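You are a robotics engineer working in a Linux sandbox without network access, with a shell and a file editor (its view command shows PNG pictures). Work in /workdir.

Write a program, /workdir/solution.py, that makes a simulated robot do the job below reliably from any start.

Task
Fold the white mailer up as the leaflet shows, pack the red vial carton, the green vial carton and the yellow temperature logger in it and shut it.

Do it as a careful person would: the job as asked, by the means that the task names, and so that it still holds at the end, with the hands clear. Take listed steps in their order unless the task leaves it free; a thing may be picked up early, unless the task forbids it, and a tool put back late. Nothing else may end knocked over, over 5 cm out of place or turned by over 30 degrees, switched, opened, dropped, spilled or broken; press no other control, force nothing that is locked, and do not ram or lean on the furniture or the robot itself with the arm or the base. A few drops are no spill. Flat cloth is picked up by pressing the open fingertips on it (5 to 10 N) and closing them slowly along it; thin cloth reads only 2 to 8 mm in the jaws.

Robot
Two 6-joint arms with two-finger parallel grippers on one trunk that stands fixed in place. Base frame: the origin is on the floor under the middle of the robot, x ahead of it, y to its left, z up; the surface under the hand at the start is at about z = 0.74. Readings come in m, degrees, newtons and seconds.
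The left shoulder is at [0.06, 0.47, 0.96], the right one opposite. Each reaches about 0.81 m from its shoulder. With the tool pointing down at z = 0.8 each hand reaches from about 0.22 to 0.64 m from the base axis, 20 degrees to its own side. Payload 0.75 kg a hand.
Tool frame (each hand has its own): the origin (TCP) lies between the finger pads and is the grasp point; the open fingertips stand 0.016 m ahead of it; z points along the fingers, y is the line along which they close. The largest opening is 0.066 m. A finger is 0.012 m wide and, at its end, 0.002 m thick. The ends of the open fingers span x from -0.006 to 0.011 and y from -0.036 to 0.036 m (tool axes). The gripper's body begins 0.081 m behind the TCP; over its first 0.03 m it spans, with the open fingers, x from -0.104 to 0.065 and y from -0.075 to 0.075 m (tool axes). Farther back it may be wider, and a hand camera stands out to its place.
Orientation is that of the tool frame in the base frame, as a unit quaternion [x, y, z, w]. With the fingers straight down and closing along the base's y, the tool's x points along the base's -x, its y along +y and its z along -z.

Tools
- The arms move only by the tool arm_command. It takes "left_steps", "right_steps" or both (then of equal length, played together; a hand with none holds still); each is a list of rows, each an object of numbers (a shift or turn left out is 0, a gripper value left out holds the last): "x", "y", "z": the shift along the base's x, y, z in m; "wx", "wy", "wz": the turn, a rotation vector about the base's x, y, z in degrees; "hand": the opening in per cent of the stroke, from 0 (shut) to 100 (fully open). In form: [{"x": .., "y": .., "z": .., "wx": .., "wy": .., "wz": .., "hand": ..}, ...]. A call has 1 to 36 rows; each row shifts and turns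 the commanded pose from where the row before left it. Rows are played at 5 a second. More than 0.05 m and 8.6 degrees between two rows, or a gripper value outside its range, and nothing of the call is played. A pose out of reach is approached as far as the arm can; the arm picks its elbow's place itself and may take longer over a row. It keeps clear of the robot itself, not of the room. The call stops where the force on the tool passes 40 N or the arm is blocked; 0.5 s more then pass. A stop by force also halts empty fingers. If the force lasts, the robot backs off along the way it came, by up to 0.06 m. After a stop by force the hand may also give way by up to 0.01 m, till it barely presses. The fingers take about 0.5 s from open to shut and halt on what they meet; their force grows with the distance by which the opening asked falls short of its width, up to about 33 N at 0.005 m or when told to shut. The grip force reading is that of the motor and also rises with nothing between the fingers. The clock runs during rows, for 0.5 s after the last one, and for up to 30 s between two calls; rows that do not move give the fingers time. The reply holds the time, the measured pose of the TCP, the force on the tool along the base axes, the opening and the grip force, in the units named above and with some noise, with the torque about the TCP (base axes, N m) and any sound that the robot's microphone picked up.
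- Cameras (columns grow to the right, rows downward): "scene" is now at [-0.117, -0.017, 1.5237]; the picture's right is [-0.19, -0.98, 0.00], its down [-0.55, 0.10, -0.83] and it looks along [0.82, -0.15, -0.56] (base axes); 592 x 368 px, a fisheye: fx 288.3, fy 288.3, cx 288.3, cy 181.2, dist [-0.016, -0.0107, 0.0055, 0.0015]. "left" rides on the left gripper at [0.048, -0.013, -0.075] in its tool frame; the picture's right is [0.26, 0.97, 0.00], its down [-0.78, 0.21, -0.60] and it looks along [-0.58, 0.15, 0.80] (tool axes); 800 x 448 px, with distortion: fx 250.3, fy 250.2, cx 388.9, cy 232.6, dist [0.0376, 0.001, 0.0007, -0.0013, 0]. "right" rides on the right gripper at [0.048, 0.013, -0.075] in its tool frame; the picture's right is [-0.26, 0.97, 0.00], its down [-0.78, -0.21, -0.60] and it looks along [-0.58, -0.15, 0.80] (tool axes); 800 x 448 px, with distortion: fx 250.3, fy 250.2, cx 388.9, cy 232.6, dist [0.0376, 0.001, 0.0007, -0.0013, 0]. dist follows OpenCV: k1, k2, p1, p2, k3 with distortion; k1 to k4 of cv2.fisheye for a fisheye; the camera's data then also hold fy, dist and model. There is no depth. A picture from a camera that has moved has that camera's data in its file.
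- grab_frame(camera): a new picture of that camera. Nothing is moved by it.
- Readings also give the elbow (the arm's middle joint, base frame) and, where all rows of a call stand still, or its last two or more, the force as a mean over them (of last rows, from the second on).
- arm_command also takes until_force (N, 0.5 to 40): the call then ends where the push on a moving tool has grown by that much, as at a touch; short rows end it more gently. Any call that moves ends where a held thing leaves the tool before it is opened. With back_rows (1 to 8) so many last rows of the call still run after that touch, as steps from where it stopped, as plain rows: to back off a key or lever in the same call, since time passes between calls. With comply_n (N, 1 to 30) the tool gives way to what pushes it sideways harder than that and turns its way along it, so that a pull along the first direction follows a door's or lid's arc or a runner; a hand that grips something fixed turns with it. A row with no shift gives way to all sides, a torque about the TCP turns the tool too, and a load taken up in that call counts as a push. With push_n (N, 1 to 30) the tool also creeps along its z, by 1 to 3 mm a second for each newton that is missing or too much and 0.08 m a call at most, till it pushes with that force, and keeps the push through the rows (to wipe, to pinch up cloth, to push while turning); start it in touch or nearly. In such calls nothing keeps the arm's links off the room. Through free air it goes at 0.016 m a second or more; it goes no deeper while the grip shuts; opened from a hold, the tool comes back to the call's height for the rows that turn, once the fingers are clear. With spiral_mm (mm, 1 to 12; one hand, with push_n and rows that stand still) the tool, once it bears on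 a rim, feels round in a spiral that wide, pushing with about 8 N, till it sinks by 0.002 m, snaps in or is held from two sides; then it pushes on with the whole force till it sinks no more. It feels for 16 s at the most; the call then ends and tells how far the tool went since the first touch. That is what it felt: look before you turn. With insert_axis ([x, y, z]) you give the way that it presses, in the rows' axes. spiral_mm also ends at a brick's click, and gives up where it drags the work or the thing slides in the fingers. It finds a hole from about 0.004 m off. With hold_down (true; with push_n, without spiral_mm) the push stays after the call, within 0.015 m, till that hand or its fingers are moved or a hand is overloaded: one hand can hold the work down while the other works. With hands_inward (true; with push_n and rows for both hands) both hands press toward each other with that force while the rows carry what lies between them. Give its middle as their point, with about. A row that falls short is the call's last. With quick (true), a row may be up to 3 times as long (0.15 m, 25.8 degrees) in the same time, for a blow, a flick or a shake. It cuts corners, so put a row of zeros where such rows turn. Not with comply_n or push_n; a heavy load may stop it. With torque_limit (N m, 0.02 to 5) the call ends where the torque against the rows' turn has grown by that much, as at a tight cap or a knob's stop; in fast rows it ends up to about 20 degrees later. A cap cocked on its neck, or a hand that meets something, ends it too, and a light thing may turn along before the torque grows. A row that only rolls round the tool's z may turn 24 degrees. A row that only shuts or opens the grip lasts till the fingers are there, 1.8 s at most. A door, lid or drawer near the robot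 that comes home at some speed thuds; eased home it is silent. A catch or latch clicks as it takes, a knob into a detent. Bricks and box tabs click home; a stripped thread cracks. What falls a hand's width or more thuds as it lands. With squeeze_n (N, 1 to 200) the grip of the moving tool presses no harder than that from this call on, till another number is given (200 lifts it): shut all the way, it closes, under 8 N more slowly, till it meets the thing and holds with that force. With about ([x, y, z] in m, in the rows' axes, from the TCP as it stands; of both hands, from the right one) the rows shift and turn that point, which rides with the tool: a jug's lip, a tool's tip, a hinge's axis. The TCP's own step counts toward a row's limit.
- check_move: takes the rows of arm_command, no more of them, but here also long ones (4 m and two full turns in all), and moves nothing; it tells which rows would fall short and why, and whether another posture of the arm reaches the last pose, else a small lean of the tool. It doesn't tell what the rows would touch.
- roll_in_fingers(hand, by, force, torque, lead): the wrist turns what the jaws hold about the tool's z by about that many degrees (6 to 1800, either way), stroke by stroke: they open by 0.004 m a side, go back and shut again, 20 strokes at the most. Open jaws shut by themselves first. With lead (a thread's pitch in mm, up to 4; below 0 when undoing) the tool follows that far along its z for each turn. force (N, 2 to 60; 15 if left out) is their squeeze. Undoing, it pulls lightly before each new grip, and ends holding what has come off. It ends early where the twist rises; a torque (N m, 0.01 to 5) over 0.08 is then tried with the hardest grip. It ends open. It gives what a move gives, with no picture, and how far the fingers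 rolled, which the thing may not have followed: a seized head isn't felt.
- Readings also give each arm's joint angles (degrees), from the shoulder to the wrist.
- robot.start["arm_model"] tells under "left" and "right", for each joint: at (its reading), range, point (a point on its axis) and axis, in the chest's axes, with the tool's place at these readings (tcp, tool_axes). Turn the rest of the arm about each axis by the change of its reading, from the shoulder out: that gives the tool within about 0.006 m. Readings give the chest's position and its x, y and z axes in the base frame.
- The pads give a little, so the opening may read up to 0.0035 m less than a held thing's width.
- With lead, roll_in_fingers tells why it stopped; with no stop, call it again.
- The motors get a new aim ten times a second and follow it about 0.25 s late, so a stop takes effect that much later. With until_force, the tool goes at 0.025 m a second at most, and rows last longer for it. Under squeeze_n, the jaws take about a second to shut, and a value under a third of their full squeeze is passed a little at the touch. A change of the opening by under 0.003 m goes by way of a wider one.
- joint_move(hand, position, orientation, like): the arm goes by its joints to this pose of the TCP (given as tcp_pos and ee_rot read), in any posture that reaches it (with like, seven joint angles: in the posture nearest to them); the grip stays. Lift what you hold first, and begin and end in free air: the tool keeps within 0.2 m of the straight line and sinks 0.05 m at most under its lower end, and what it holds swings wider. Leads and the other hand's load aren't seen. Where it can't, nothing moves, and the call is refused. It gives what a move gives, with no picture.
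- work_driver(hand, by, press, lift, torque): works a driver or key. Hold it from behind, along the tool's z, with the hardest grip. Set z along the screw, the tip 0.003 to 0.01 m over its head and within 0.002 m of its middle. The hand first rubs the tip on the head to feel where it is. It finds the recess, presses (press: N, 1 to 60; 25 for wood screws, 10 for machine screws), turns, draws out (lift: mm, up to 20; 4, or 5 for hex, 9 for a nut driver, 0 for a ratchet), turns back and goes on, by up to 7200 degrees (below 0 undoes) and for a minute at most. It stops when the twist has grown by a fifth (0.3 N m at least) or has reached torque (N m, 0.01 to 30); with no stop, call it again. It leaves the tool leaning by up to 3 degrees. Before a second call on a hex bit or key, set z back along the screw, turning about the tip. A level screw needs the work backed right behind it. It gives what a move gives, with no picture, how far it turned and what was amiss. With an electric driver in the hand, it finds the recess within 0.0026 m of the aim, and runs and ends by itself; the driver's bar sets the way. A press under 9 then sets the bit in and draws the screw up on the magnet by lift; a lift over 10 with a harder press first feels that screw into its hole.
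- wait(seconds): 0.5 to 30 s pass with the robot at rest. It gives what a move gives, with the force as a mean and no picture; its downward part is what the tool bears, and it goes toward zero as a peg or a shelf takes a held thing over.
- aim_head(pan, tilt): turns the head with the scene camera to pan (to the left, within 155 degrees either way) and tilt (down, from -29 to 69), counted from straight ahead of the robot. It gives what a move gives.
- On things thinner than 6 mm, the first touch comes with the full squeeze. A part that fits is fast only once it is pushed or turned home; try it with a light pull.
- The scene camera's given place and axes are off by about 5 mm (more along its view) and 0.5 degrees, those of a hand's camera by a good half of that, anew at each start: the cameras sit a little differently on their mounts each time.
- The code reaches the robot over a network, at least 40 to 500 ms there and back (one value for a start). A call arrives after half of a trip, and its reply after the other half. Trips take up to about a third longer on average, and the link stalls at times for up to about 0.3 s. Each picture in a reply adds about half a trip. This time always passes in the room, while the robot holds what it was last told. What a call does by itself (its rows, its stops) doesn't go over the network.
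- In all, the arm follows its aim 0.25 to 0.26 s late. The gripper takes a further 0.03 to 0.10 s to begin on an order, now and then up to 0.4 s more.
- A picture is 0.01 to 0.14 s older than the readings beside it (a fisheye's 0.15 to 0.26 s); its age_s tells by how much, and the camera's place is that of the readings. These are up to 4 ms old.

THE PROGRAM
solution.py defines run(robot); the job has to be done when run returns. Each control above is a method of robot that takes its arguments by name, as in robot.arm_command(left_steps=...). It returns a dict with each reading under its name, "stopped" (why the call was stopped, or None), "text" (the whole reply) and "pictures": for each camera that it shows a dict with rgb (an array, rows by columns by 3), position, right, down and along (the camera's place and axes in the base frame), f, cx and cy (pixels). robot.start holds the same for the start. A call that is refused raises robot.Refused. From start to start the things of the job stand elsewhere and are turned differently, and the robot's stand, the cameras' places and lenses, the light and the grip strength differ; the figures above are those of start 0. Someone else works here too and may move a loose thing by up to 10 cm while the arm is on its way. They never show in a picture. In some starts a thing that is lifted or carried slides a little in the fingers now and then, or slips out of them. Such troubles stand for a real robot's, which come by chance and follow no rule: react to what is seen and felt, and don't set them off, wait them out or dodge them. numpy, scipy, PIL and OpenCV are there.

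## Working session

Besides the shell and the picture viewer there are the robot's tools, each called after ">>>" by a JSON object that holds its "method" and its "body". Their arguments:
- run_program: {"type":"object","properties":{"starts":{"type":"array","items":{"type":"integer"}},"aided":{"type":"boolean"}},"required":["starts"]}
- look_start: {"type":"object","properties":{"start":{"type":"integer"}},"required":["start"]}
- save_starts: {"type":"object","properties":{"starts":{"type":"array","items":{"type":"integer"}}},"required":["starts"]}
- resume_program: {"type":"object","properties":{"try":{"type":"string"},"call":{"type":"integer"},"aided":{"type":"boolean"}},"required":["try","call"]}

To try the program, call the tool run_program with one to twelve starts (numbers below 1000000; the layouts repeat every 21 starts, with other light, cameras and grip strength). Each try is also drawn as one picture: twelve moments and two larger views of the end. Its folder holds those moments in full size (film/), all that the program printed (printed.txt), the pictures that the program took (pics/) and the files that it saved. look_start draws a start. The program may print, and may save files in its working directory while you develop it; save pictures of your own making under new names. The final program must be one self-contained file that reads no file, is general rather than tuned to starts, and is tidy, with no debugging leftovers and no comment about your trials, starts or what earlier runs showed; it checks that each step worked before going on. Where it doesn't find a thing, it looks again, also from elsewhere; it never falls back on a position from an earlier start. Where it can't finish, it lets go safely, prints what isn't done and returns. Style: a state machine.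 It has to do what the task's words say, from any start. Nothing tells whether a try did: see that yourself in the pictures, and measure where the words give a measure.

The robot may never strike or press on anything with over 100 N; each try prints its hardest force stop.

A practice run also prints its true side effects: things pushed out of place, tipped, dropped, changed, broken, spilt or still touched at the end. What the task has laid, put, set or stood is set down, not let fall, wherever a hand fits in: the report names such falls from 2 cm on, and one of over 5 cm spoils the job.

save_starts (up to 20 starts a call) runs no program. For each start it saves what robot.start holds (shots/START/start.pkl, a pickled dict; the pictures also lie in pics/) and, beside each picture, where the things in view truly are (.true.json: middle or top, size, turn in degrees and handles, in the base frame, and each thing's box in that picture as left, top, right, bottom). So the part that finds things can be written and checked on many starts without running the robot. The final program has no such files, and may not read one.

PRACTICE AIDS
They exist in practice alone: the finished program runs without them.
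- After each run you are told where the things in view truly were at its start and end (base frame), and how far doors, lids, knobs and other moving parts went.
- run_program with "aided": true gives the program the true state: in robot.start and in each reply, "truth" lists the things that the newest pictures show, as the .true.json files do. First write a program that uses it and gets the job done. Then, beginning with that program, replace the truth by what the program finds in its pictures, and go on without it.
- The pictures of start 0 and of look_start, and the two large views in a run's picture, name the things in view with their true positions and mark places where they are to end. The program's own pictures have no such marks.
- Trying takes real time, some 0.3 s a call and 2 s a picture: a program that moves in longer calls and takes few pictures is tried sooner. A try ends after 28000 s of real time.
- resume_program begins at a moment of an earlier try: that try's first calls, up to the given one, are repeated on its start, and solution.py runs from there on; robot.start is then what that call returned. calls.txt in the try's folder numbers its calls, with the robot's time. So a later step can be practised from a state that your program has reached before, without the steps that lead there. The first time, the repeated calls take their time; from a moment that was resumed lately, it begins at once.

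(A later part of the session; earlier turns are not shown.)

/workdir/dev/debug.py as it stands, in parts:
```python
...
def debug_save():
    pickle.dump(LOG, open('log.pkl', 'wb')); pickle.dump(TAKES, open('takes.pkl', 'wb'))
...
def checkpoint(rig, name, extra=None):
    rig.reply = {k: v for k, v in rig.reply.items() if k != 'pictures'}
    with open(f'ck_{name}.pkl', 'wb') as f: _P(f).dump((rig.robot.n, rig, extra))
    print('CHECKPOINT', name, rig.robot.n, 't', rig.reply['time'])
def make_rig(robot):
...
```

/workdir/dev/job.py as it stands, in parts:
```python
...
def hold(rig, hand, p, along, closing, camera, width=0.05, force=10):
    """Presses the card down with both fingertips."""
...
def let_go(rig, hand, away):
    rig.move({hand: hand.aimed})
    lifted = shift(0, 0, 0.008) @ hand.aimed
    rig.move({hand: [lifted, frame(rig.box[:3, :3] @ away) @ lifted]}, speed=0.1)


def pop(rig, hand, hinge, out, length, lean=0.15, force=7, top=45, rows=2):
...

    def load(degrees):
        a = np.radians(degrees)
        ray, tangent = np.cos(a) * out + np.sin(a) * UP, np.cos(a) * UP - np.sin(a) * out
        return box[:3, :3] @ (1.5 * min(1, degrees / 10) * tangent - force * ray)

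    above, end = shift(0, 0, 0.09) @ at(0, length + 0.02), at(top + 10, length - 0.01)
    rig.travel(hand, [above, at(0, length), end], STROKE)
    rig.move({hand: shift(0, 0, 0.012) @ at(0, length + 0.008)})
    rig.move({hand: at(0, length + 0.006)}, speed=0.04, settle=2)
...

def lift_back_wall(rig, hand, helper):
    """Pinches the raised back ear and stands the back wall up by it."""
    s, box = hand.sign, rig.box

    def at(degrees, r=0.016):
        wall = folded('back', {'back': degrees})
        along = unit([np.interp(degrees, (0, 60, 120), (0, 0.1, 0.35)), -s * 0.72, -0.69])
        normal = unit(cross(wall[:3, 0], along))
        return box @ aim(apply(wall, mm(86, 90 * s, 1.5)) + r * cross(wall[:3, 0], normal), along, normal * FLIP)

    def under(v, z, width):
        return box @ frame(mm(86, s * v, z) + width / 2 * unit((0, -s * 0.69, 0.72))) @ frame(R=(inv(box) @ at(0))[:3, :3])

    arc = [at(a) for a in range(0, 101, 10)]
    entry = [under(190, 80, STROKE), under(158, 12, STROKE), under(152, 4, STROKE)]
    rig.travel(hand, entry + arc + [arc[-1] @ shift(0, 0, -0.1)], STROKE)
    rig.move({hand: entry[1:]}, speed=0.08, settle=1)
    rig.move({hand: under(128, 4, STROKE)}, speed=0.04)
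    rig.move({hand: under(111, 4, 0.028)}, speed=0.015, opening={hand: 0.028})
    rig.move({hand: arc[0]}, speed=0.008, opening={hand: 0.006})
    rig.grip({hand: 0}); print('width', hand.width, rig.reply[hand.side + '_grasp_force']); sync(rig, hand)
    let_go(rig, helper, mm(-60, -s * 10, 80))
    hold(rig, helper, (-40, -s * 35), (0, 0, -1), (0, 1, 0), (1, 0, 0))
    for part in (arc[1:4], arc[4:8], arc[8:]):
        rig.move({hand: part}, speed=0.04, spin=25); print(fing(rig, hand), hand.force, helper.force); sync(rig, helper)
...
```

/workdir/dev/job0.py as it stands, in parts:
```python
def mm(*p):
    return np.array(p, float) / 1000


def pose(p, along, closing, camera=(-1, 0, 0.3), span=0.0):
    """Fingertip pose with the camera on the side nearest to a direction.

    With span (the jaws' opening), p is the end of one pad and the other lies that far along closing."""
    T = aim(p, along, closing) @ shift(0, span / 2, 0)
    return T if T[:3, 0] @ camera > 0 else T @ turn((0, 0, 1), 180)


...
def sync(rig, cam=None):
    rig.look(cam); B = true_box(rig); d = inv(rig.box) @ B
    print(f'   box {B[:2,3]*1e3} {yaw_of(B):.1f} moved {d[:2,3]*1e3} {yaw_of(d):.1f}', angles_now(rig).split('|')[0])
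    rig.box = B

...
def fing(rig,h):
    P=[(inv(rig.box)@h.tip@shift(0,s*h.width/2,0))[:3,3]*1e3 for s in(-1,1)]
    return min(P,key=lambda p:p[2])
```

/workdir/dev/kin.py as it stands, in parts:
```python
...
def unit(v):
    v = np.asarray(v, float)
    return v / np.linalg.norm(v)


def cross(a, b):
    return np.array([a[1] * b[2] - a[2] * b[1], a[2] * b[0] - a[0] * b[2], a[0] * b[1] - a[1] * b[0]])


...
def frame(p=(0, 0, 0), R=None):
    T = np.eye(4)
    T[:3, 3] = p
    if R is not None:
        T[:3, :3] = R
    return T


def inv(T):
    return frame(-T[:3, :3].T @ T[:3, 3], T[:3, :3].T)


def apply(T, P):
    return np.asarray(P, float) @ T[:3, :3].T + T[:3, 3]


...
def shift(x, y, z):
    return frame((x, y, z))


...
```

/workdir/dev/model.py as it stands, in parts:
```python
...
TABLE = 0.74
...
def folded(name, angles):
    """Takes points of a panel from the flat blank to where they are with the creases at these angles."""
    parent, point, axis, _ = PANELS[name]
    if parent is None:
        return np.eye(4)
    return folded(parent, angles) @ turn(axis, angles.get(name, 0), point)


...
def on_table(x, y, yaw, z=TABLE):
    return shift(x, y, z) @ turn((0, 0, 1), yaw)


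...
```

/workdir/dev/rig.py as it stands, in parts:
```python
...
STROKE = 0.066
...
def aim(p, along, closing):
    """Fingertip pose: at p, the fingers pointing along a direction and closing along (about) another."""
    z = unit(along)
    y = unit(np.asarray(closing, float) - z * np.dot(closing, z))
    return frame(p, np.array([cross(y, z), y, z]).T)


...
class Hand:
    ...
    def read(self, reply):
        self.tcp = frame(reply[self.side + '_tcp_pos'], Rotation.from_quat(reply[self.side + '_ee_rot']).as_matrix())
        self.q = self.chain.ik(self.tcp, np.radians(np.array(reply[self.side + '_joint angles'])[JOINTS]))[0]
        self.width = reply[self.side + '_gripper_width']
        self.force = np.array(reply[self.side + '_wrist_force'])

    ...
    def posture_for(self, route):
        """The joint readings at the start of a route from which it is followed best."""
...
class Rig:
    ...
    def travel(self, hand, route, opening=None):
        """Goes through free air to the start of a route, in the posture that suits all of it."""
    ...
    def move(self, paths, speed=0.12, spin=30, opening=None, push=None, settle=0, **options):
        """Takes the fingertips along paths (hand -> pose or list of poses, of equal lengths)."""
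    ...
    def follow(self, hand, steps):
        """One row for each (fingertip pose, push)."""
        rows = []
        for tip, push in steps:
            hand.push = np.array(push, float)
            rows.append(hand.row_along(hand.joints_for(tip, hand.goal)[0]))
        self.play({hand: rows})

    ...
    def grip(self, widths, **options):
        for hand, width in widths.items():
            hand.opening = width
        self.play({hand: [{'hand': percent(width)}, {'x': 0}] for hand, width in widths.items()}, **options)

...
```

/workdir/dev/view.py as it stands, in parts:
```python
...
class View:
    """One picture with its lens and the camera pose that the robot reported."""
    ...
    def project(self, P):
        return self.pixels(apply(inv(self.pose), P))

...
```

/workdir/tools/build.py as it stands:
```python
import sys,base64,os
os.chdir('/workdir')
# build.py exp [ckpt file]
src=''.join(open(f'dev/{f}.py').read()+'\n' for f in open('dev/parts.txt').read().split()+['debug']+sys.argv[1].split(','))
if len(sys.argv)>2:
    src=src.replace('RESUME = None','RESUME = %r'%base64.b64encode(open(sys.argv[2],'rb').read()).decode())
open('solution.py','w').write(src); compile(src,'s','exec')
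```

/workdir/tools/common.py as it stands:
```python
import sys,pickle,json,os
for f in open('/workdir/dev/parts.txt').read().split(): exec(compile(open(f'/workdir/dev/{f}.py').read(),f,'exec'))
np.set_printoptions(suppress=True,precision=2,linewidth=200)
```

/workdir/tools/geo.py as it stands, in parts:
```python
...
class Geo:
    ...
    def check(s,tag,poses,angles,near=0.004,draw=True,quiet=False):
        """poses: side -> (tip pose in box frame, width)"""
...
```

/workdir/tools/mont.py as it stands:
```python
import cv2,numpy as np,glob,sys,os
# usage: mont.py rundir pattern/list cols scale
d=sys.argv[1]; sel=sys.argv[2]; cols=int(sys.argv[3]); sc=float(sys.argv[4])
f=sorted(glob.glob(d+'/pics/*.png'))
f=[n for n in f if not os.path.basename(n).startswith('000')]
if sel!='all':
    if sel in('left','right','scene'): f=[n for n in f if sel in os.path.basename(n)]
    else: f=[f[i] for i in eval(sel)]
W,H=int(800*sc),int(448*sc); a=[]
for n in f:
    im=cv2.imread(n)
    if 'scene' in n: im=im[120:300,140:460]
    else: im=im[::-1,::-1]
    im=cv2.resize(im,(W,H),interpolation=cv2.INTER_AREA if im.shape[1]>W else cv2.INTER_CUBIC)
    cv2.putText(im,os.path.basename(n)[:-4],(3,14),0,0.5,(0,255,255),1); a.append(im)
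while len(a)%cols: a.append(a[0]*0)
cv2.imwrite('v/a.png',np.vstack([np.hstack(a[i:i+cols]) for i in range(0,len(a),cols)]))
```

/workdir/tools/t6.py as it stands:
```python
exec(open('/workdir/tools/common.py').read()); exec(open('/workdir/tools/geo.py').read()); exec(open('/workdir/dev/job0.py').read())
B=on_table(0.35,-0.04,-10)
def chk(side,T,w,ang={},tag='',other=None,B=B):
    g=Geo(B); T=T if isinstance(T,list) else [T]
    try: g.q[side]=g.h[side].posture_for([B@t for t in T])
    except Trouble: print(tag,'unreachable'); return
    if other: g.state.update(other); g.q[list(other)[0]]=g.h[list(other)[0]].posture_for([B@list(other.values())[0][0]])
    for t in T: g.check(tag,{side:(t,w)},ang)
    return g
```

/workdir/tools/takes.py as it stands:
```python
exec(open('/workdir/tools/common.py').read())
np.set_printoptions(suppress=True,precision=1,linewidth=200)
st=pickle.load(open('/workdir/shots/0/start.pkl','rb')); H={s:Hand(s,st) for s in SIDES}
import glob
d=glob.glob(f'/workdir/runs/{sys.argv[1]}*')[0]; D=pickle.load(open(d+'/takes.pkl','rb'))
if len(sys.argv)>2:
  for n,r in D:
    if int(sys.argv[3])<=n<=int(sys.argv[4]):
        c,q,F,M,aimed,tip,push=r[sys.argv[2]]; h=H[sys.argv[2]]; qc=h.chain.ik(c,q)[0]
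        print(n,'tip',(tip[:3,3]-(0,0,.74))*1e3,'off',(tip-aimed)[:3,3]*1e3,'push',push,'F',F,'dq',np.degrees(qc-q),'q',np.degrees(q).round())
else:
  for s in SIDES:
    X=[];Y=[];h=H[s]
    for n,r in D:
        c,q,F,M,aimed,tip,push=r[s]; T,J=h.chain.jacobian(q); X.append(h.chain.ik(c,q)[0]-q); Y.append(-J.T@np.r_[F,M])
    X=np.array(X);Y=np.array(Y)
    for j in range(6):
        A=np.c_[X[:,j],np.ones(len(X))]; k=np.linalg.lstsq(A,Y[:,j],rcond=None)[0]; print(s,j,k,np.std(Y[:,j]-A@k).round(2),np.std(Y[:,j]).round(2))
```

View /workdir/v/a.png

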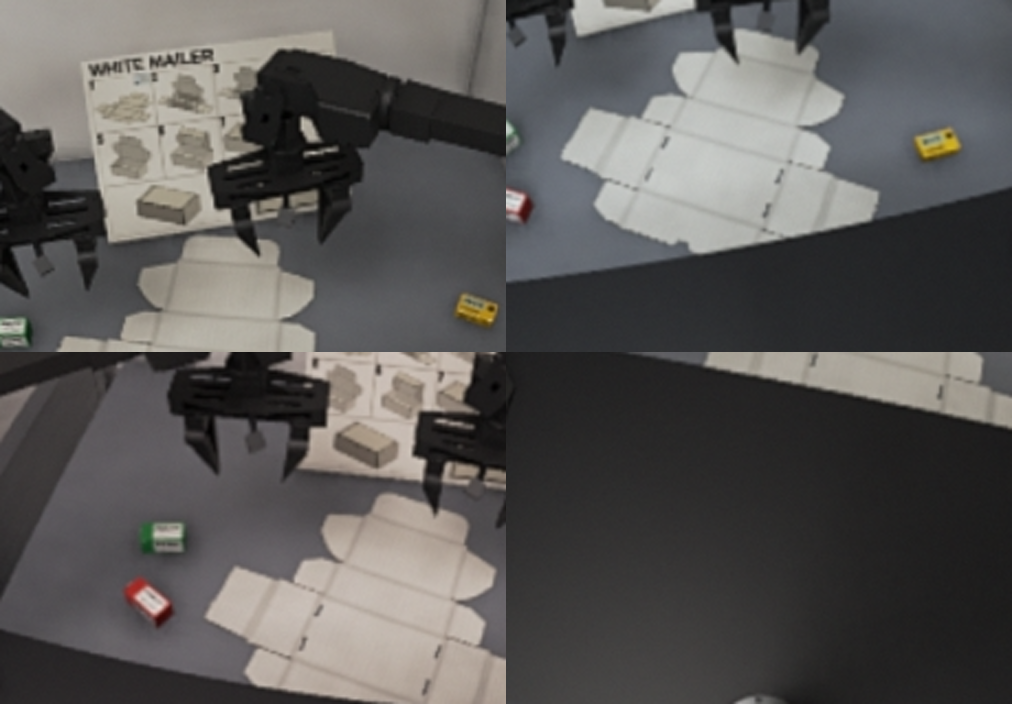

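View /workdir/runs/027_start0/film.png

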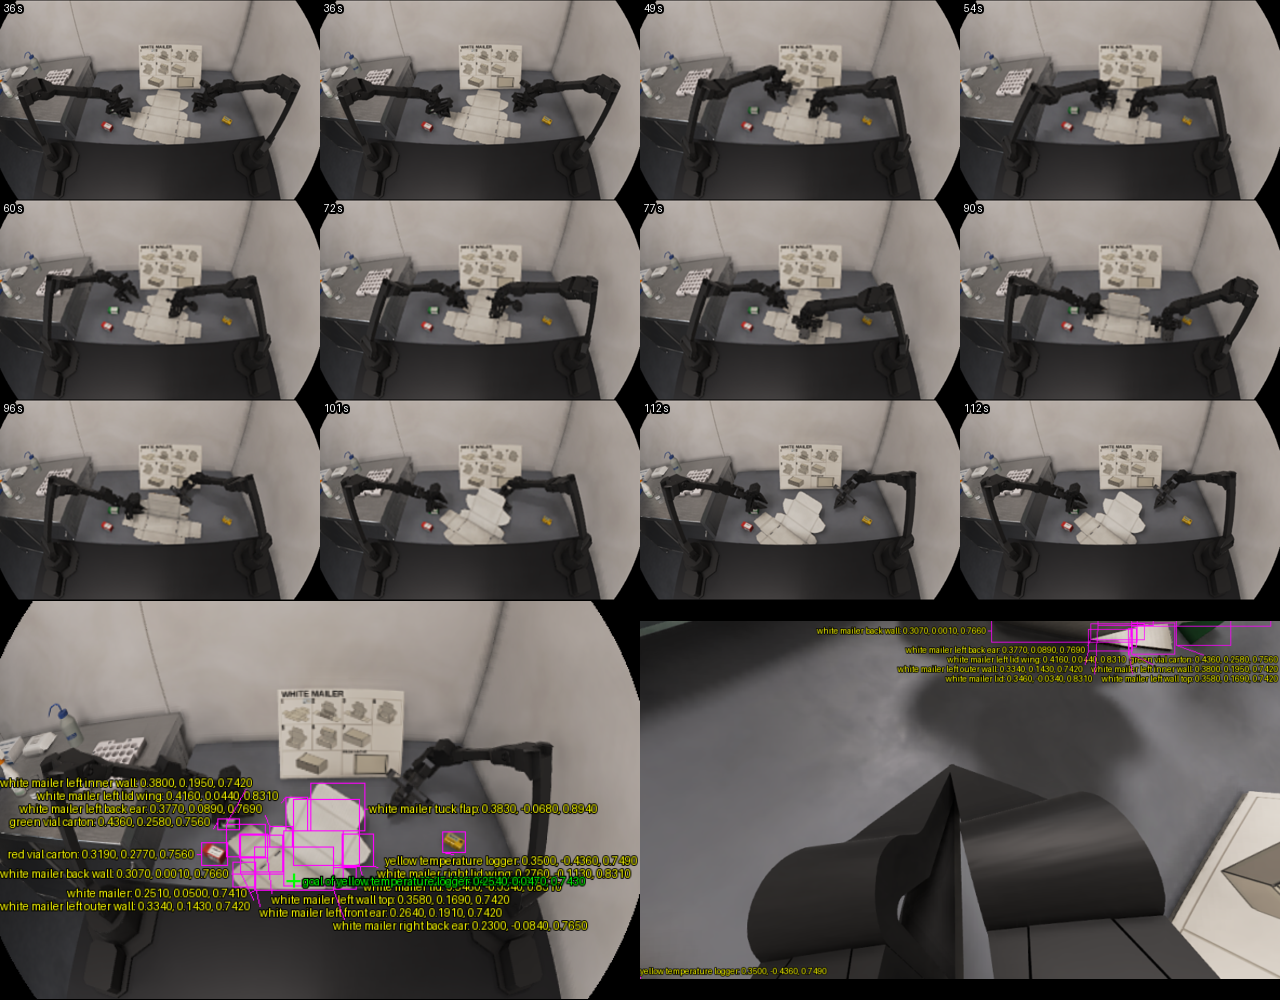

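```bash
cd /workdir && python3 - <<'E'
exec(open('/workdir/tools/common.py').read())
ims=[]
for k in (0,4,10):
  st=pickle.load(open(f'/workdir/shots/{k}/start.pkl','rb')); row=[]
  for c in ('scene','left','right'):
    v=View(st['pictures'][c])
    x,y=np.arange(0.76,0.5,-0.002),np.arange(0.35,-0.35,-0.002); X,Y=np.meshgrid(x,y,indexing='ij')
    px=v.project(np.stack([X,Y,np.full_like(X,TABLE)],-1)).astype(np.float32)
    im=cv2.remap(v.rgb,px[...,0],px[...,1],1)[...,::-1].copy()
    for xx in (0.6,0.65,0.7): r=int((0.76-xx)/0.002); im[r,::4]=(0,0,255)
    row.append(im)
  ims.append(np.hstack(row))
cv2.imwrite('/workdir/v/a.png',np.vstack(ims))
E
```

```text
(no output)
```

View /workdir/v/a.png

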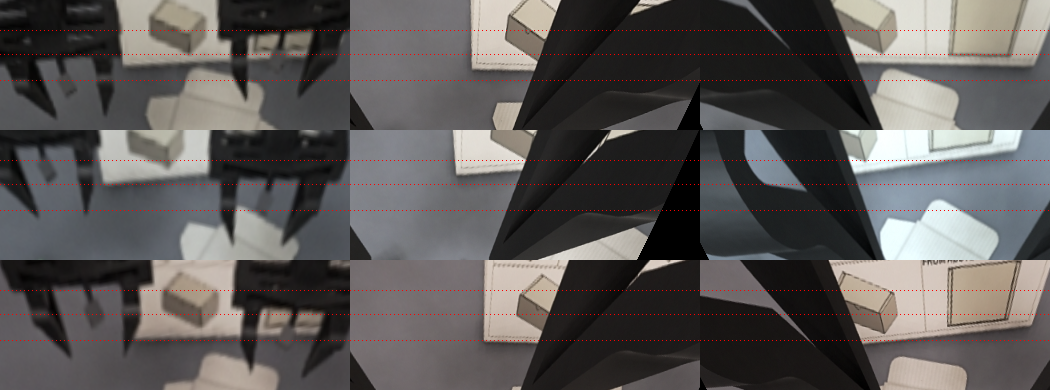

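```bash
cd /workdir
python3 - <<'E'
s=open('/workdir/dev/job.py').read()
a=s.index("def lift_back_wall")
s=s[:a]+'''def crease_wall(rig, wall, hand, helper, held):
    """Pinches the raised ear of the front or back wall, lays the wall over on the floor by it and stands it up."""
    s, f, box = hand.sign, 1 if wall == 'back' else -1, rig.box
    along = unit((0, -s * 0.72, -0.69))

    def at(degrees):
        panel = folded(wall, {wall: degrees})
        normal = unit(cross(panel[:3, 0], along))
        return box @ aim(apply(panel, mm(f * 92, s * 90, 1.5)) + 0.015 * cross(panel[:3, 0], normal), along, normal)

    def under(v, z, width):
        return box @ frame(mm(f * 92, s * v, z) + width / 2 * unit((0, -s * 0.69, 0.72)), (inv(box) @ at(0))[:3, :3])

    arc = [at(a) for a in range(0, 181, 10)]
    entry = [under(190, 80, STROKE), under(158, 12, STROKE), under(152, 3, STROKE)]
    away = arc[9] @ shift(0, 0, -0.12)
    rig.travel(hand, entry + arc + arc[:8:-1] + [away], STROKE)
    rig.move({hand: entry[1:]}, speed=0.08, settle=1)
    rig.move({hand: under(128, 3, STROKE)}, speed=0.04)
    rig.move({hand: under(111, 4, 0.028)}, speed=0.015, opening={hand: 0.028})
    rig.move({hand: arc[0]}, speed=0.008, opening={hand: 0.006})
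    rig.grip({hand: 0}); print('width', hand.width, np.degrees(hand.q)); sync(rig, hand)
    let_go(rig, helper, mm(0, -s * 10, 70))
    hold(rig, helper, *held)
    for part in (arc[1:6], arc[6:10], arc[10:14], arc[14:17], arc[17:], arc[17:8:-1]):
        rig.move({hand: part}, speed=0.04, spin=25); print(fing(rig, hand), hand.force, helper.force, np.degrees(hand.q[3:])); sync(rig, hand)
    rig.grip({hand: 0.02})
    rig.move({hand: away})
'''
open('/workdir/dev/job.py','w').write(s)
E
cat > dev/e4.py <<'E'
def run(robot):
  try:
    rig,_=make_rig(robot); L,R=rig.left,rig.right
    crease_wall(rig,'back',L,R,((-55,-20),(0,0,-1),(1,0,0),(0,1,0)))
    let_go(rig,R,mm(0,-60,110)); sync(rig,L); sync(rig)
    checkpoint(rig,'back')
  finally: debug_save()
E
python3 tools/build.py job0,job,e4 runs/027_start0/ck_ear.pkl; python3 - <<'E'
exec(open('/workdir/tools/t6.py').read())
B=on_table(.32,-.04,-10); s=1; along = unit((0, -s * 0.72, -0.69))
def at(degrees,wall='back',f=1):
        panel = folded(wall, {wall: degrees}); normal = unit(cross(panel[:3, 0], along))
        return aim(apply(panel, mm(f * 92, s * 90, 1.5)) + 0.015 * cross(panel[:3, 0], normal), along, normal)
H=pose(mm(-55,-20,4),(0,0,-1),(1,0,0),(0,1,0))
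g=chk('right',H,.05,B=B); g.q['left']=g.h['left'].posture_for([B@at(a) for a in range(0,181,10)])
for th,lid in ((0,0),(60,0),(90,0),(120,-50),(150,-85),(178,-105)): g.check(str(th),{'left':(at(th),.003)},{'back':th,'lid':lid,'left back ear':np.interp(th,(0,180),(44,-44))})
E
```

```text
 R q[ 64  39  92   0  49 164] deck 182 [floor:f+0 1] [front:f-0 1]
0 L q[  35   50   84 -114  -46  156] [left back ear:f-0 -24]
60 L q[  36   43   92 -113  -45  104] [left back ear:f+0 -22]
90 L q[  37   40   96 -110  -44   63] [left back ear:f+0 -21] [left wing:f-2 0]
120 L q[  38   39  100 -107  -42   21] [left back ear:f-0 -22] [left wing:f+3 -14]
150 L q[  39   39  103 -103  -41  -12] [left back ear:f-0 -23] [left wing:f+2 -18]
178 L q[ 39  40 105 -99 -40 -38] [left back ear:f-0 -24] [left wing:f+2 -20]
```

```bash
cd /workdir && sed -i 's/f \* 92/f * 87/g' dev/job.py && python3 tools/build.py job0,job,e4 runs/027_start0/ck_ear.pkl
```

```text
(no output)
```

>>> {"method": "resume_program", "body": {"try": "027_start0", "call": 42, "aided": true}}

```text
start 0: the program ran to its end; ended at 104 s after 34 calls; force stops 0; side effects: none; picture: runs/029_start0/film.png
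truly, at the start (base frame, m): white mailer middle [0.323, -0.028, 0.741], turned -106.0 degrees; red vial carton middle [0.319, 0.277, 0.756], turned -115.0 degrees; white mailer inside top [0.327, -0.029, 0.743], turned -106.0 degrees; green vial carton middle [0.436, 0.258, 0.756], turned -93.0 degrees; yellow temperature logger middle [0.35, -0.436, 0.749], turned -130.0 degrees; white mailer left wall top middle [0.367, 0.126, 0.741], turned to 0.0 degrees (shut 90.0, open 0.0); white mailer left outer wall middle [0.358, 0.092, 0.741], turned to -0.0 degrees (shut 90.0, open 0.0); white mailer left front ear middle [0.274, 0.105, 0.741], turned to -0.0 degrees (shut 90.0, open 0.0); white mailer left inner wall middle [0.377, 0.159, 0.741], turned to 0.0 degrees (shut 90.0, open 0.0); white mailer right back ear middle [0.372, -0.16, 0.741], turned to 0.0 degrees (shut 90.0, open 0.0); white mailer right outer wall middle [0.288, -0.148, 0.741], turned to -0.0 degrees (shut 90.0, open 0.0); white mailer right wall top middle [0.278, -0.181, 0.741], turned to 0.0 degrees (shut 90.0, open 0.0); white mailer left back ear middle [0.435, 0.058, 0.741], turned to 0.0 degrees (shut 90.0, open 0.0); white mailer right inner wall middle [0.269, -0.214, 0.741], turned to 0.0 degrees (shut 90.0, open 0.0); white mailer back wall middle [0.405, -0.051, 0.741], turned to -0.0 degrees (shut 90.0, open 0.0); white mailer front wall middle [0.241, -0.004, 0.741], turned to 0.0 degrees (shut 90.0, open 0.0)
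truly, at the end (base frame, m): white mailer middle [0.342, -0.035, 0.741], turned -102.0 degrees; red vial carton middle [0.319, 0.277, 0.756], turned -115.0 degrees; white mailer inside top [0.346, -0.036, 0.743], turned -102.0 degrees; green vial carton middle [0.436, 0.258, 0.756], turned -93.0 degrees; yellow temperature logger middle [0.35, -0.436, 0.749], turned -130.0 degrees; white mailer left lid wing middle [0.481, 0.043, 0.831], turned to 1.4 degrees (shut 90.0, open 0.0); white mailer left back ear middle [0.432, 0.062, 0.768], turned to -6.8 degrees (shut 90.0, open 0.0); white mailer left inner wall middle [0.382, 0.155, 0.742], turned to -0.0 degrees (shut 90.0, open 0.0); white mailer right front ear middle [0.237, -0.129, 0.742], turned to 0.2 degrees (shut 90.0, open 0.0); white mailer left wall top middle [0.375, 0.121, 0.742], turned to -0.0 degrees (shut 90.0, open 0.0); white mailer right outer wall middle [0.317, -0.157, 0.742], turned to 0.1 degrees (shut 90.0, open 0.0); white mailer left outer wall middle [0.368, 0.087, 0.742], turned to 0.1 degrees (shut 90.0, open 0.0); white mailer front wall middle [0.259, -0.018, 0.742], turned to 0.0 degrees (shut 90.0, open 0.0); white mailer right back ear middle [0.383, -0.16, 0.769], turned to -1.2 degrees (shut 90.0, open 0.0); white mailer right wall top middle [0.309, -0.191, 0.742], turned to 0.0 degrees (shut 90.0, open 0.0); white mailer back wall middle [0.407, -0.049, 0.771], turned to 67.5 degrees (shut 90.0, open 0.0)
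truly, parts that move: white mailer left wall top turns from 90 (shut) to 0 (open) degrees: 0 at the start, 0 to 0 on the way, -0 at the end; white mailer left outer wall turns from 90 (shut) to 0 (open) degrees: -0 at the start, -0 to 0.2 on the way, 0.1 at the end; white mailer left front ear turns from 90 (shut) to 0 (open) degrees: -0 at the start, -0 to 0.1 on the way, 0.1 at the end; white mailer left inner wall turns from 90 (shut) to 0 (open) degrees: 0 at the start, 0 to 0 on the way, -0 at the end; white mailer right back ear turns from 90 (shut) to 0 (open) degrees: 0 at the start, -1.2 to 0.2 on the way, -1.2 at the end; white mailer right outer wall turns from 90 (shut) to 0 (open) degrees: -0 at the start, -0.1 to 0.3 on the way, 0.1 at the end; white mailer right wall top turns from 90 (shut) to 0 (open) degrees: 0 at the start, 0 to 0 on the way, 0 at the end; white mailer left back ear turns from 90 (shut) to 0 (open) degrees: 0 at the start, -31.3 to 42.5 on the way, -6.8 at the end
width 0.002 [  32.6   54.1   74.3 -120.7  -50.2  159.3]
   box [346.4 -37.1] -13.2 moved [0.4 0.2] -0.2 left back ear=42 
[ 73.2 105.2  23.4] [ 15.  -10.4  -9.6] [-0.8  3.3 12.6] [-118.8  -48.1  121.2]
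   box [343.8 -34.3] -11.6 moved [-3.1  2.1] 1.6 left back ear=42 front wall=2 back wall=20 lid=-1 
[ 60.5 104.5  26.5] [13.6 -7.1 -8. ] [ 0.1  2.8 10.2] [-117.8  -46.8   66.7]
   box [343.8 -35.4] -12.7 moved [ 0.3 -1.1] -1.1 left back ear=2 front wall=2 back wall=86 
[ 47.7 108.8  26.9] [16.8 -6.3 -6.3] [-1.7  1.6 10.9] [-115.  -45.   16.]
   box [341.7 -33.4] -11.3 moved [-2.5  1.5] 1.5 left back ear=-24 front wall=2 back wall=113 lid=-17 
[ 45.5 107.1  21.8] [13.1 -5.5  1.5] [-4.4  2.8  7.7] [-111.5  -43.4  -12.3]
   box [340.5 -33.2] -11.0 moved [-1.2 -0. ] 0.3 left back ear=-28 back wall=129 lid=-46 
[ 44.8 104.5  19.7] [ 4.3  0.8 15.3] [-4.6  2.4  9.3] [-109.3  -43.   -28.5]
   box [338.8 -33.7] -12.3 moved [-1.6 -0.8] -1.2 left back ear=-31 left lid wing=9 back wall=139 lid=-63 
[ 60.3 103.7  28.3] [-11.6   5.4   1.6] [-3.9  1.1 12.5] [-118.6  -47.9   66. ]
   box [340.5 -34.2] -12.0 moved [ 1.8 -0.1] 0.2 left back ear=-1 front wall=2 left lid wing=1 back wall=88 lid=-32 
   box [342.3 -35. ] -11.9 moved [ 1.9 -0.5] 0.2 left lid wing=1 left back ear=-7 right back ear=-1 back wall=68 
   box [342.3 -35. ] -11.9 moved [0. 0.] -0.0 left lid wing=1 left back ear=-7 right back ear=-1 back wall=68 
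CHECKPOINT back 76 t 104.1
```

```bash
cd /workdir && python3 tools/takes.py 029 left 58 76 | cut -c1-230
```

```text
58 tip [453.5  38.8  11.8] off [ 0.  -2.5 -0.1] push [0. 0. 0.] F [-4.9  4.   6.6] dq [ 0.  -0.3 -0.2  0.1  0.4 -0.2] q [  33.   54.   74. -121.  -50.  159.]
59 tip [439.3  47.1  25.4] off [ 2.8 -0.1 -6.4] push [0. 0. 0.] F [ 15.  -10.4  -9.6] dq [ 0.3 -2.7  0.2 -0.7 -0.5 -3.9] q [  33.   49.   81. -119.  -48.  121.]
61 tip [423.2  56.   26.5] off [ 0.9  3.2 -8. ] push [0. 0. 0.] F [13.6 -7.1 -8. ] dq [ 0.4 -2.6 -0.1  0.2 -0.3 -1.2] q [  33.   46.   87. -118.  -47.   67.]
63 tip [415.6  58.8  28.1] off [ 8.6  4.6 -3.8] push [0. 0. 0.] F [16.8 -6.3 -6.3] dq [ 1.  -2.4  0.4  0.  -0.3 -2.7] q [  34.   45.   91. -115.  -45.   16.]
65 tip [407.9  59.9  24.6] off [13.4  4.6  2.4] push [0. 0. 0.] F [13.1 -5.5  1.5] dq [ 1.4 -0.4  0.4 -0.5 -0.3 -3.9] q [  34.   44.   94. -112.  -43.  -12.]
67 tip [404.1  57.2  23.6] off [14.9  0.9 11.8] push [0. 0. 0.] F [ 4.3  0.8 15.3] dq [ 1.3  0.9  0.6 -0.7  0.1 -5. ] q [  34.   44.   95. -109.  -43.  -28.]
69 tip [418.9  55.1  28.3] off [-3.4  2.2 -6.2] push [0. 0. 0.] F [-11.6   5.4   1.6] dq [-0.2 -0.6 -0.6  0.5  0.1  0.1] q [  34.   46.   87. -119.  -48.   66.]
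71 tip [420.4  55.9  28.9] off [-1.9  3.  -5.6] push [0. 0. 0.] F [-4.9  2.9  1.3] dq [-0.  -0.6 -0.5  0.4  0.1  0.1] q [  33.   46.   86. -119.  -48.   66.]
72 tip [440.9 138.4 111.2] off [-1.   1.2 -6.3] push [0. 0. 0.] F [10.8 -4.7 -6.5] dq [-0.1 -2.5 -0.1 -0.2 -0.4  0.5] q [  23.   33.   93. -126.  -58.   68.]
73 tip [440.7 138.8 111.2] off [-1.1  1.6 -6.3] push [0. 0. 0.] F [ 9.8 -6.1 -5.9] dq [-0.1 -2.5 -0.1 -0.2 -0.4  0.6] q [  23.   33.   93. -126.  -58.   68.]
74 tip [440.5 139.  111.5] off [-1.4  1.8 -6. ] push [0. 0. 0.] F [ 8.9 -4.9 -5.4] dq [-0.1 -2.5 -0.2 -0.3 -0.3  0.6] q [  23.   33.   93. -126.  -58.   68.]
```

```bash
cd /workdir && ls runs/029_start0/pics | tr '\n' ' ' && python3 tools/mont.py runs/029_start0 "[1,2,3,4,5,6]" 3 0.42
```

```text
055_left.json 055_left.png 068_left.json 068_left.png 078_left.json 078_left.png 080_left.json 080_left.png 083_left.json 083_left.png 085_left.json 085_left.png 087_left.json 087_left.png 090_left.json 090_left.png 096_left.json 096_left.png 097_scene.json 097_scene.png 
```

View /workdir/v/a.png

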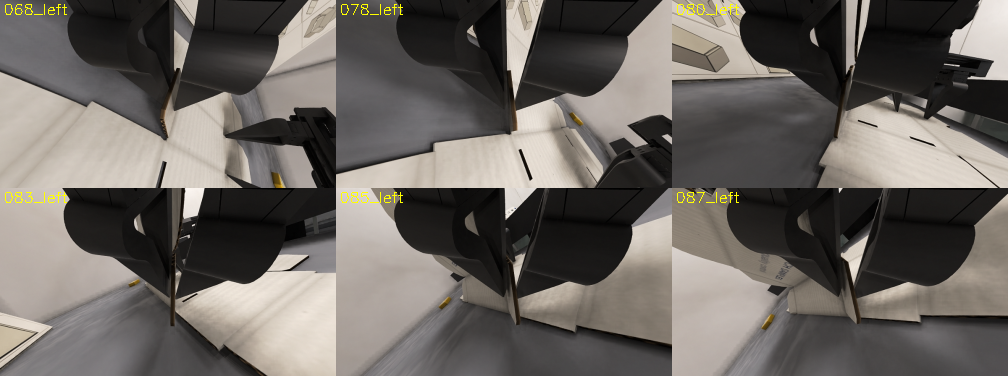

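```bash
cd /workdir && python3 - <<'E'
s=open('/workdir/dev/job.py').read()
s=s.replace("f * 87","f * 98")
a=s.index("    for part in (arc[1:6]"); b=s.index("    rig.grip({hand: 0.02})")
s=s[:a]+'''    def load(degrees):
        normal = box[:3, :3] @ folded(wall, {wall: degrees})[:3, 2]
        return normal * np.interp(degrees, (0, 90, 140, 180), (2, 4, 8, 12) if f > 0 else (2, 4, 6, 9))

    for part in (range(6, 91, 6), range(96, 145, 6), range(150, 169, 6), (174, 180, 180)):
        rig.follow(hand, [(at(a), load(a)) for a in part]); print(fing(rig, hand), hand.force, helper.force); sync(rig, hand)
    rig.follow(hand, [(at(a), load(a) * max(0, a - 140) / 40) for a in range(174, 89, -6)]); sync(rig, hand)
'''+s[b:]
open('/workdir/dev/job.py','w').write(s)
E
python3 tools/build.py job0,job,e4 runs/027_start0/ck_ear.pkl
```

```text
(no output)
```

>>> {"method": "resume_program", "body": {"try": "027_start0", "call": 42, "aided": true}}

```text
start 0: the program crashed; ended at 92 s after 23 calls; force stops 1, the hardest at 40 N; side effects: mailer left back ear is still touched; mailer lid is still touched; mailer left dust is still touched; picture: runs/030_start0/film.png
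truly, at the start (base frame, m): white mailer middle [0.323, -0.028, 0.741], turned -106.0 degrees; red vial carton middle [0.319, 0.277, 0.756], turned -115.0 degrees; white mailer inside top [0.327, -0.029, 0.743], turned -106.0 degrees; green vial carton middle [0.436, 0.258, 0.756], turned -93.0 degrees; yellow temperature logger middle [0.35, -0.436, 0.749], turned -130.0 degrees; white mailer left wall top middle [0.367, 0.126, 0.741], turned to 0.0 degrees (shut 90.0, open 0.0); white mailer left outer wall middle [0.358, 0.092, 0.741], turned to -0.0 degrees (shut 90.0, open 0.0); white mailer left front ear middle [0.274, 0.105, 0.741], turned to -0.0 degrees (shut 90.0, open 0.0); white mailer left inner wall middle [0.377, 0.159, 0.741], turned to 0.0 degrees (shut 90.0, open 0.0); white mailer right back ear middle [0.372, -0.16, 0.741], turned to 0.0 degrees (shut 90.0, open 0.0); white mailer right outer wall middle [0.288, -0.148, 0.741], turned to -0.0 degrees (shut 90.0, open 0.0); white mailer right wall top middle [0.278, -0.181, 0.741], turned to 0.0 degrees (shut 90.0, open 0.0); white mailer left back ear middle [0.435, 0.058, 0.741], turned to 0.0 degrees (shut 90.0, open 0.0); white mailer right inner wall middle [0.269, -0.214, 0.741], turned to 0.0 degrees (shut 90.0, open 0.0); white mailer back wall middle [0.405, -0.051, 0.741], turned to -0.0 degrees (shut 90.0, open 0.0); white mailer front wall middle [0.241, -0.004, 0.741], turned to 0.0 degrees (shut 90.0, open 0.0)
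truly, at the end (base frame, m): white mailer middle [0.34, -0.033, 0.741], turned -100.0 degrees; red vial carton middle [0.319, 0.277, 0.756], turned -115.0 degrees; white mailer inside top [0.344, -0.033, 0.743], turned -100.0 degrees; green vial carton middle [0.436, 0.258, 0.756], turned -93.0 degrees; yellow temperature logger middle [0.35, -0.436, 0.749], turned -130.0 degrees; white mailer left back ear middle [0.394, 0.068, 0.77], turned to -38.0 degrees (shut 90.0, open 0.0); white mailer front wall middle [0.256, -0.018, 0.741], turned to 0.1 degrees (shut 90.0, open 0.0); white mailer left outer wall middle [0.361, 0.091, 0.742], turned to 0.1 degrees (shut 90.0, open 0.0); white mailer left lid wing middle [0.366, 0.068, 0.829], turned to 21.9 degrees (shut 90.0, open 0.0); white mailer left wall top middle [0.367, 0.125, 0.742], turned to -0.0 degrees (shut 90.0, open 0.0); white mailer back wall middle [0.367, -0.037, 0.759], turned to 146.9 degrees (shut 90.0, open 0.0); white mailer left inner wall middle [0.372, 0.159, 0.742], turned to -0.0 degrees (shut 90.0, open 0.0); white mailer right front ear middle [0.238, -0.131, 0.741], turned to 0.1 degrees (shut 90.0, open 0.0); white mailer lid middle [0.357, -0.035, 0.826], turned to -75.0 degrees (shut 90.0, open 0.0); white mailer right outer wall middle [0.319, -0.156, 0.741], turned to 0.0 degrees (shut 90.0, open 0.0); white mailer left front ear middle [0.276, 0.094, 0.741], turned to 0.0 degrees (shut 90.0, open 0.0)
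truly, parts that move: white mailer left wall top turns from 90 (shut) to 0 (open) degrees: 0 at the start, 0 to 0 on the way, -0 at the end; white mailer left outer wall turns from 90 (shut) to 0 (open) degrees: -0 at the start, -0 to 0.1 on the way, 0.1 at the end; white mailer left front ear turns from 90 (shut) to 0 (open) degrees: -0 at the start, -0 to -0 on the way, 0 at the end; white mailer left inner wall turns from 90 (shut) to 0 (open) degrees: 0 at the start, 0 to 0 on the way, -0 at the end; white mailer right back ear turns from 90 (shut) to 0 (open) degrees: 0 at the start, 0 to 0.2 on the way, 0.2 at the end; white mailer right outer wall turns from 90 (shut) to 0 (open) degrees: -0 at the start, -0 to 0.4 on the way, 0 at the end; white mailer right wall top turns from 90 (shut) to 0 (open) degrees: 0 at the start, 0 to 0 on the way, -0 at the end; white mailer left back ear turns from 90 (shut) to 0 (open) degrees: 0 at the start, -38 to 42.2 on the way, -38 at the end
width 0.002 [  32.1   55.8   70.7 -121.9  -51.3  161.1]
   box [345.9 -37.1] -13.1 moved [-0.   0.1] -0.0 left back ear=41 
[ 51.5 109.2  36.9] [15.6 -4.9 -5.8] [-1.   3.8 11.8]
   box [342.9 -35.3] -11.2 moved [-3.3  1.1] 1.9 back wall=88 
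[ 33.7 109.9  33.5] [20.2 -7.5  6.6] [-2.3  1.6 12.2]
   box [340.3 -32. ] -8.9 moved [-3.2  2.7] 2.3 left back ear=-30 back wall=126 lid=-42 
[ 33.8 104.3  28.4] [ 6.6  4.8 33.7] [-3.3  2.1 10.9]
   box [340.3 -32.1] -8.9 moved [-0.1 -0.1] -0.0 left back ear=-36 left lid wing=17 back wall=142 lid=-68 
<65> stopped in row 3 (left hand): the force on the tool passed its limit at 40 N (the readings are from after the stop); the commanded pose is now the measured one
Traceback (most recent call last):
  File "solution.py", line 933, in run
    crease_wall(rig,'back',L,R,((-55,-20),(0,0,-1),(1,0,0),(0,1,0)))
    ~~~~~~~~~~~^^^^^^^^^^^^^^^^^^^^^^^^^^^^^^^^^^^^^^^^^^^^^^^^^^^^^
  File "solution.py", line 925, in crease_wall
    rig.follow(hand, [(at(a), load(a)) for a in part]); print(fing(rig, hand), hand.force, helper.force); sync(rig, hand)
    ~~~~~~~~~~^^^^^^^^^^^^^^^^^^^^^^^^^^^^^^^^^^^^^^^^
  File "solution.py", line 592, in follow
    self.play({hand: rows})
    ~~~~~~~~~^^^^^^^^^^^^^^
  File "solution.py", line 551, in play
    raise Trouble(f'the arm was stopped ({why})')
<run_path>.Trouble: the arm was stopped (stopped in row 3 (left hand): the force on the tool passed its limit at 40 N (the readings are from after the stop); the commanded pose is now the measured one)
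```

```bash
cd /workdir && python3 - <<'E'
s=open('/workdir/dev/job.py').read()
s=s.replace("    hold(rig, helper, *held)\n","    hold(rig, helper, *held)\n    rig.grip({hand: 0.0045})\n")
s=s.replace("(2, 4, 8, 12) if f > 0 else (2, 4, 6, 9)","(1, 2, 4, 6)")
s=s.replace("print(fing(rig, hand), hand.force, helper.force); sync","print(fing(rig, hand), (hand.tip - hand.aimed)[:3, 3] * 1e3, hand.force, helper.force, hand.width * 1e3); sync")
open('/workdir/dev/job.py','w').write(s)
E
python3 tools/build.py job0,job,e4 runs/027_start0/ck_ear.pkl
```

```text
(no output)
```

>>> {"method": "resume_program", "body": {"try": "027_start0", "call": 42, "aided": true}}

```text
start 0: the program crashed; ended at 96 s after 26 calls; force stops 0; side effects: mailer is still touched; mailer left back ear is still touched; mailer lid is still touched; picture: runs/031_start0/film.png
truly, at the start (base frame, m): white mailer middle [0.323, -0.028, 0.741], turned -106.0 degrees; red vial carton middle [0.319, 0.277, 0.756], turned -115.0 degrees; white mailer inside top [0.327, -0.029, 0.743], turned -106.0 degrees; green vial carton middle [0.436, 0.258, 0.756], turned -93.0 degrees; yellow temperature logger middle [0.35, -0.436, 0.749], turned -130.0 degrees; white mailer left wall top middle [0.367, 0.126, 0.741], turned to 0.0 degrees (shut 90.0, open 0.0); white mailer left outer wall middle [0.358, 0.092, 0.741], turned to -0.0 degrees (shut 90.0, open 0.0); white mailer left front ear middle [0.274, 0.105, 0.741], turned to -0.0 degrees (shut 90.0, open 0.0); white mailer left inner wall middle [0.377, 0.159, 0.741], turned to 0.0 degrees (shut 90.0, open 0.0); white mailer right back ear middle [0.372, -0.16, 0.741], turned to 0.0 degrees (shut 90.0, open 0.0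); white mailer right outer wall middle [0.288, -0.148, 0.741], turned to -0.0 degrees (shut 90.0, open 0.0); white mailer right wall top middle [0.278, -0.181, 0.741], turned to 0.0 degrees (shut 90.0, open 0.0); white mailer left back ear middle [0.435, 0.058, 0.741], turned to 0.0 degrees (shut 90.0, open 0.0); white mailer right inner wall middle [0.269, -0.214, 0.741], turned to 0.0 degrees (shut 90.0, open 0.0); white mailer back wall middle [0.405, -0.051, 0.741], turned to -0.0 degrees (shut 90.0, open 0.0); white mailer front wall middle [0.241, -0.004, 0.741], turned to 0.0 degrees (shut 90.0, open 0.0)
truly, at the end (base frame, m): white mailer middle [0.338, -0.035, 0.741], turned -100.0 degrees; red vial carton middle [0.319, 0.277, 0.756], turned -115.0 degrees; white mailer inside top [0.342, -0.035, 0.743], turned -100.0 degrees; green vial carton middle [0.436, 0.258, 0.756], turned -93.0 degrees; yellow temperature logger middle [0.35, -0.436, 0.749], turned -130.0 degrees; white mailer left back ear middle [0.407, 0.067, 0.773], turned to -20.9 degrees (shut 90.0, open 0.0); white mailer front wall middle [0.254, -0.02, 0.742], turned to 0.5 degrees (shut 90.0, open 0.0); white mailer left lid wing middle [0.39, 0.063, 0.852], turned to 3.9 degrees (shut 90.0, open 0.0); white mailer left outer wall middle [0.36, 0.088, 0.742], turned to 0.3 degrees (shut 90.0, open 0.0); white mailer left wall top middle [0.366, 0.123, 0.742], turned to -0.0 degrees (shut 90.0, open 0.0); white mailer right front ear middle [0.235, -0.132, 0.742], turned to 0.1 degrees (shut 90.0, open 0.0); white mailer left inner wall middle [0.372, 0.156, 0.742], turned to -0.0 degrees (shut 90.0, open 0.0); white mailer back wall middle [0.38, -0.042, 0.771], turned to 112.0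 degrees (shut 90.0, open 0.0); white mailer right outer wall middle [0.316, -0.158, 0.742], turned to 0.2 degrees (shut 90.0, open 0.0); white mailer lid middle [0.373, -0.041, 0.852], turned to -27.7 degrees (shut 90.0, open 0.0); white mailer left front ear middle [0.275, 0.092, 0.742], turned to 0.0 degrees (shut 90.0, open 0.0)
truly, parts that move: white mailer left wall top turns from 90 (shut) to 0 (open) degrees: 0 at the start, 0 to 0 on the way, -0 at the end; white mailer left outer wall turns from 90 (shut) to 0 (open) degrees: -0 at the start, -0 to 0.3 on the way, 0.3 at the end; white mailer left front ear turns from 90 (shut) to 0 (open) degrees: -0 at the start, -0 to -0 on the way, 0 at the end; white mailer left inner wall turns from 90 (shut) to 0 (open) degrees: 0 at the start, 0 to 0 on the way, -0 at the end; white mailer right back ear turns from 90 (shut) to 0 (open) degrees: 0 at the start, 0 to 0.2 on the way, 0.2 at the end; white mailer right outer wall turns from 90 (shut) to 0 (open) degrees: -0 at the start, -0 to 0.5 on the way, 0.2 at the end; white mailer right wall top turns from 90 (shut) to 0 (open) degrees: 0 at the start, 0 to 0 on the way, -0 at the end; white mailer left back ear turns from 90 (shut) to 0 (open) degrees: 0 at the start, -34.4 to 42.4 on the way, -20.9 at the end
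width 0.0016 [  32.2   55.7   70.7 -122.3  -51.2  161.2]
   box [346.  -37.1] -13.1 moved [0.1 0.2] -0.0 left back ear=42 
[ 56.  109.5  37.2] [ 0.2  4.7 -8.2] [14.4 -3.8 -6.8] [-0.6  1.9  8.7] 6.1000000000000005
   box [342.9 -36. ] -11.6 moved [-3.3  0.3] 1.5 left back ear=12 front wall=2 back wall=75 lid=-2 
[ 35.3 112.7  30.1] [ 9.5  7.6 -1.9] [17.6 -6.  -0.5] [-4.4 -0.4 11.7] 8.9
   box [338.6 -33.8] -8.1 moved [-4.7  1.3] 3.5 left back ear=-25 front wall=1 back wall=118 lid=-23 
[ 40.  105.9  27.2] [11.7  3.9  9.9] [ 7.6  5.2 25.6] [-4.8 -0.2 10.9] 9.700000000000001
   box [338.2 -33.8] -8.3 moved [-0.3 -0. ] -0.2 left back ear=-33 front wall=1 left lid wing=7 back wall=135 lid=-56 
[ 39.7 103.5  25.2] [13.3  0.5 17.2] [ 0.1  8.1 31.9] [-6.6 -0.6 11.9] 10.7
   box [337.  -34.2] -10.1 moved [-1.2 -0.5] -1.9 left back ear=-34 front wall=1 left lid wing=17 back wall=141 lid=-66 
<68> stopped in row 11 (left hand): the held thing left the tool; the commanded pose is now the measured one
Traceback (most recent call last):
  File "solution.py", line 934, in run
    crease_wall(rig,'back',L,R,((-55,-20),(0,0,-1),(1,0,0),(0,1,0)))
    ~~~~~~~~~~~^^^^^^^^^^^^^^^^^^^^^^^^^^^^^^^^^^^^^^^^^^^^^^^^^^^^^
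  File "solution.py", line 927, in crease_wall
    rig.follow(hand, [(at(a), load(a) * max(0, a - 140) / 40) for a in range(174, 89, -6)]); sync(rig, hand)
    ~~~~~~~~~~^^^^^^^^^^^^^^^^^^^^^^^^^^^^^^^^^^^^^^^^^^^^^^^^^^^^^^^^^^^^^^^^^^^^^^^^^^^^^
  File "solution.py", line 592, in follow
    self.play({hand: rows})
    ~~~~~~~~~^^^^^^^^^^^^^^
  File "solution.py", line 551, in play
    raise Trouble(f'the arm was stopped ({why})')
<run_path>.Trouble: the arm was stopped (stopped in row 11 (left hand): the held thing left the tool; the commanded pose is now the measured one)
```

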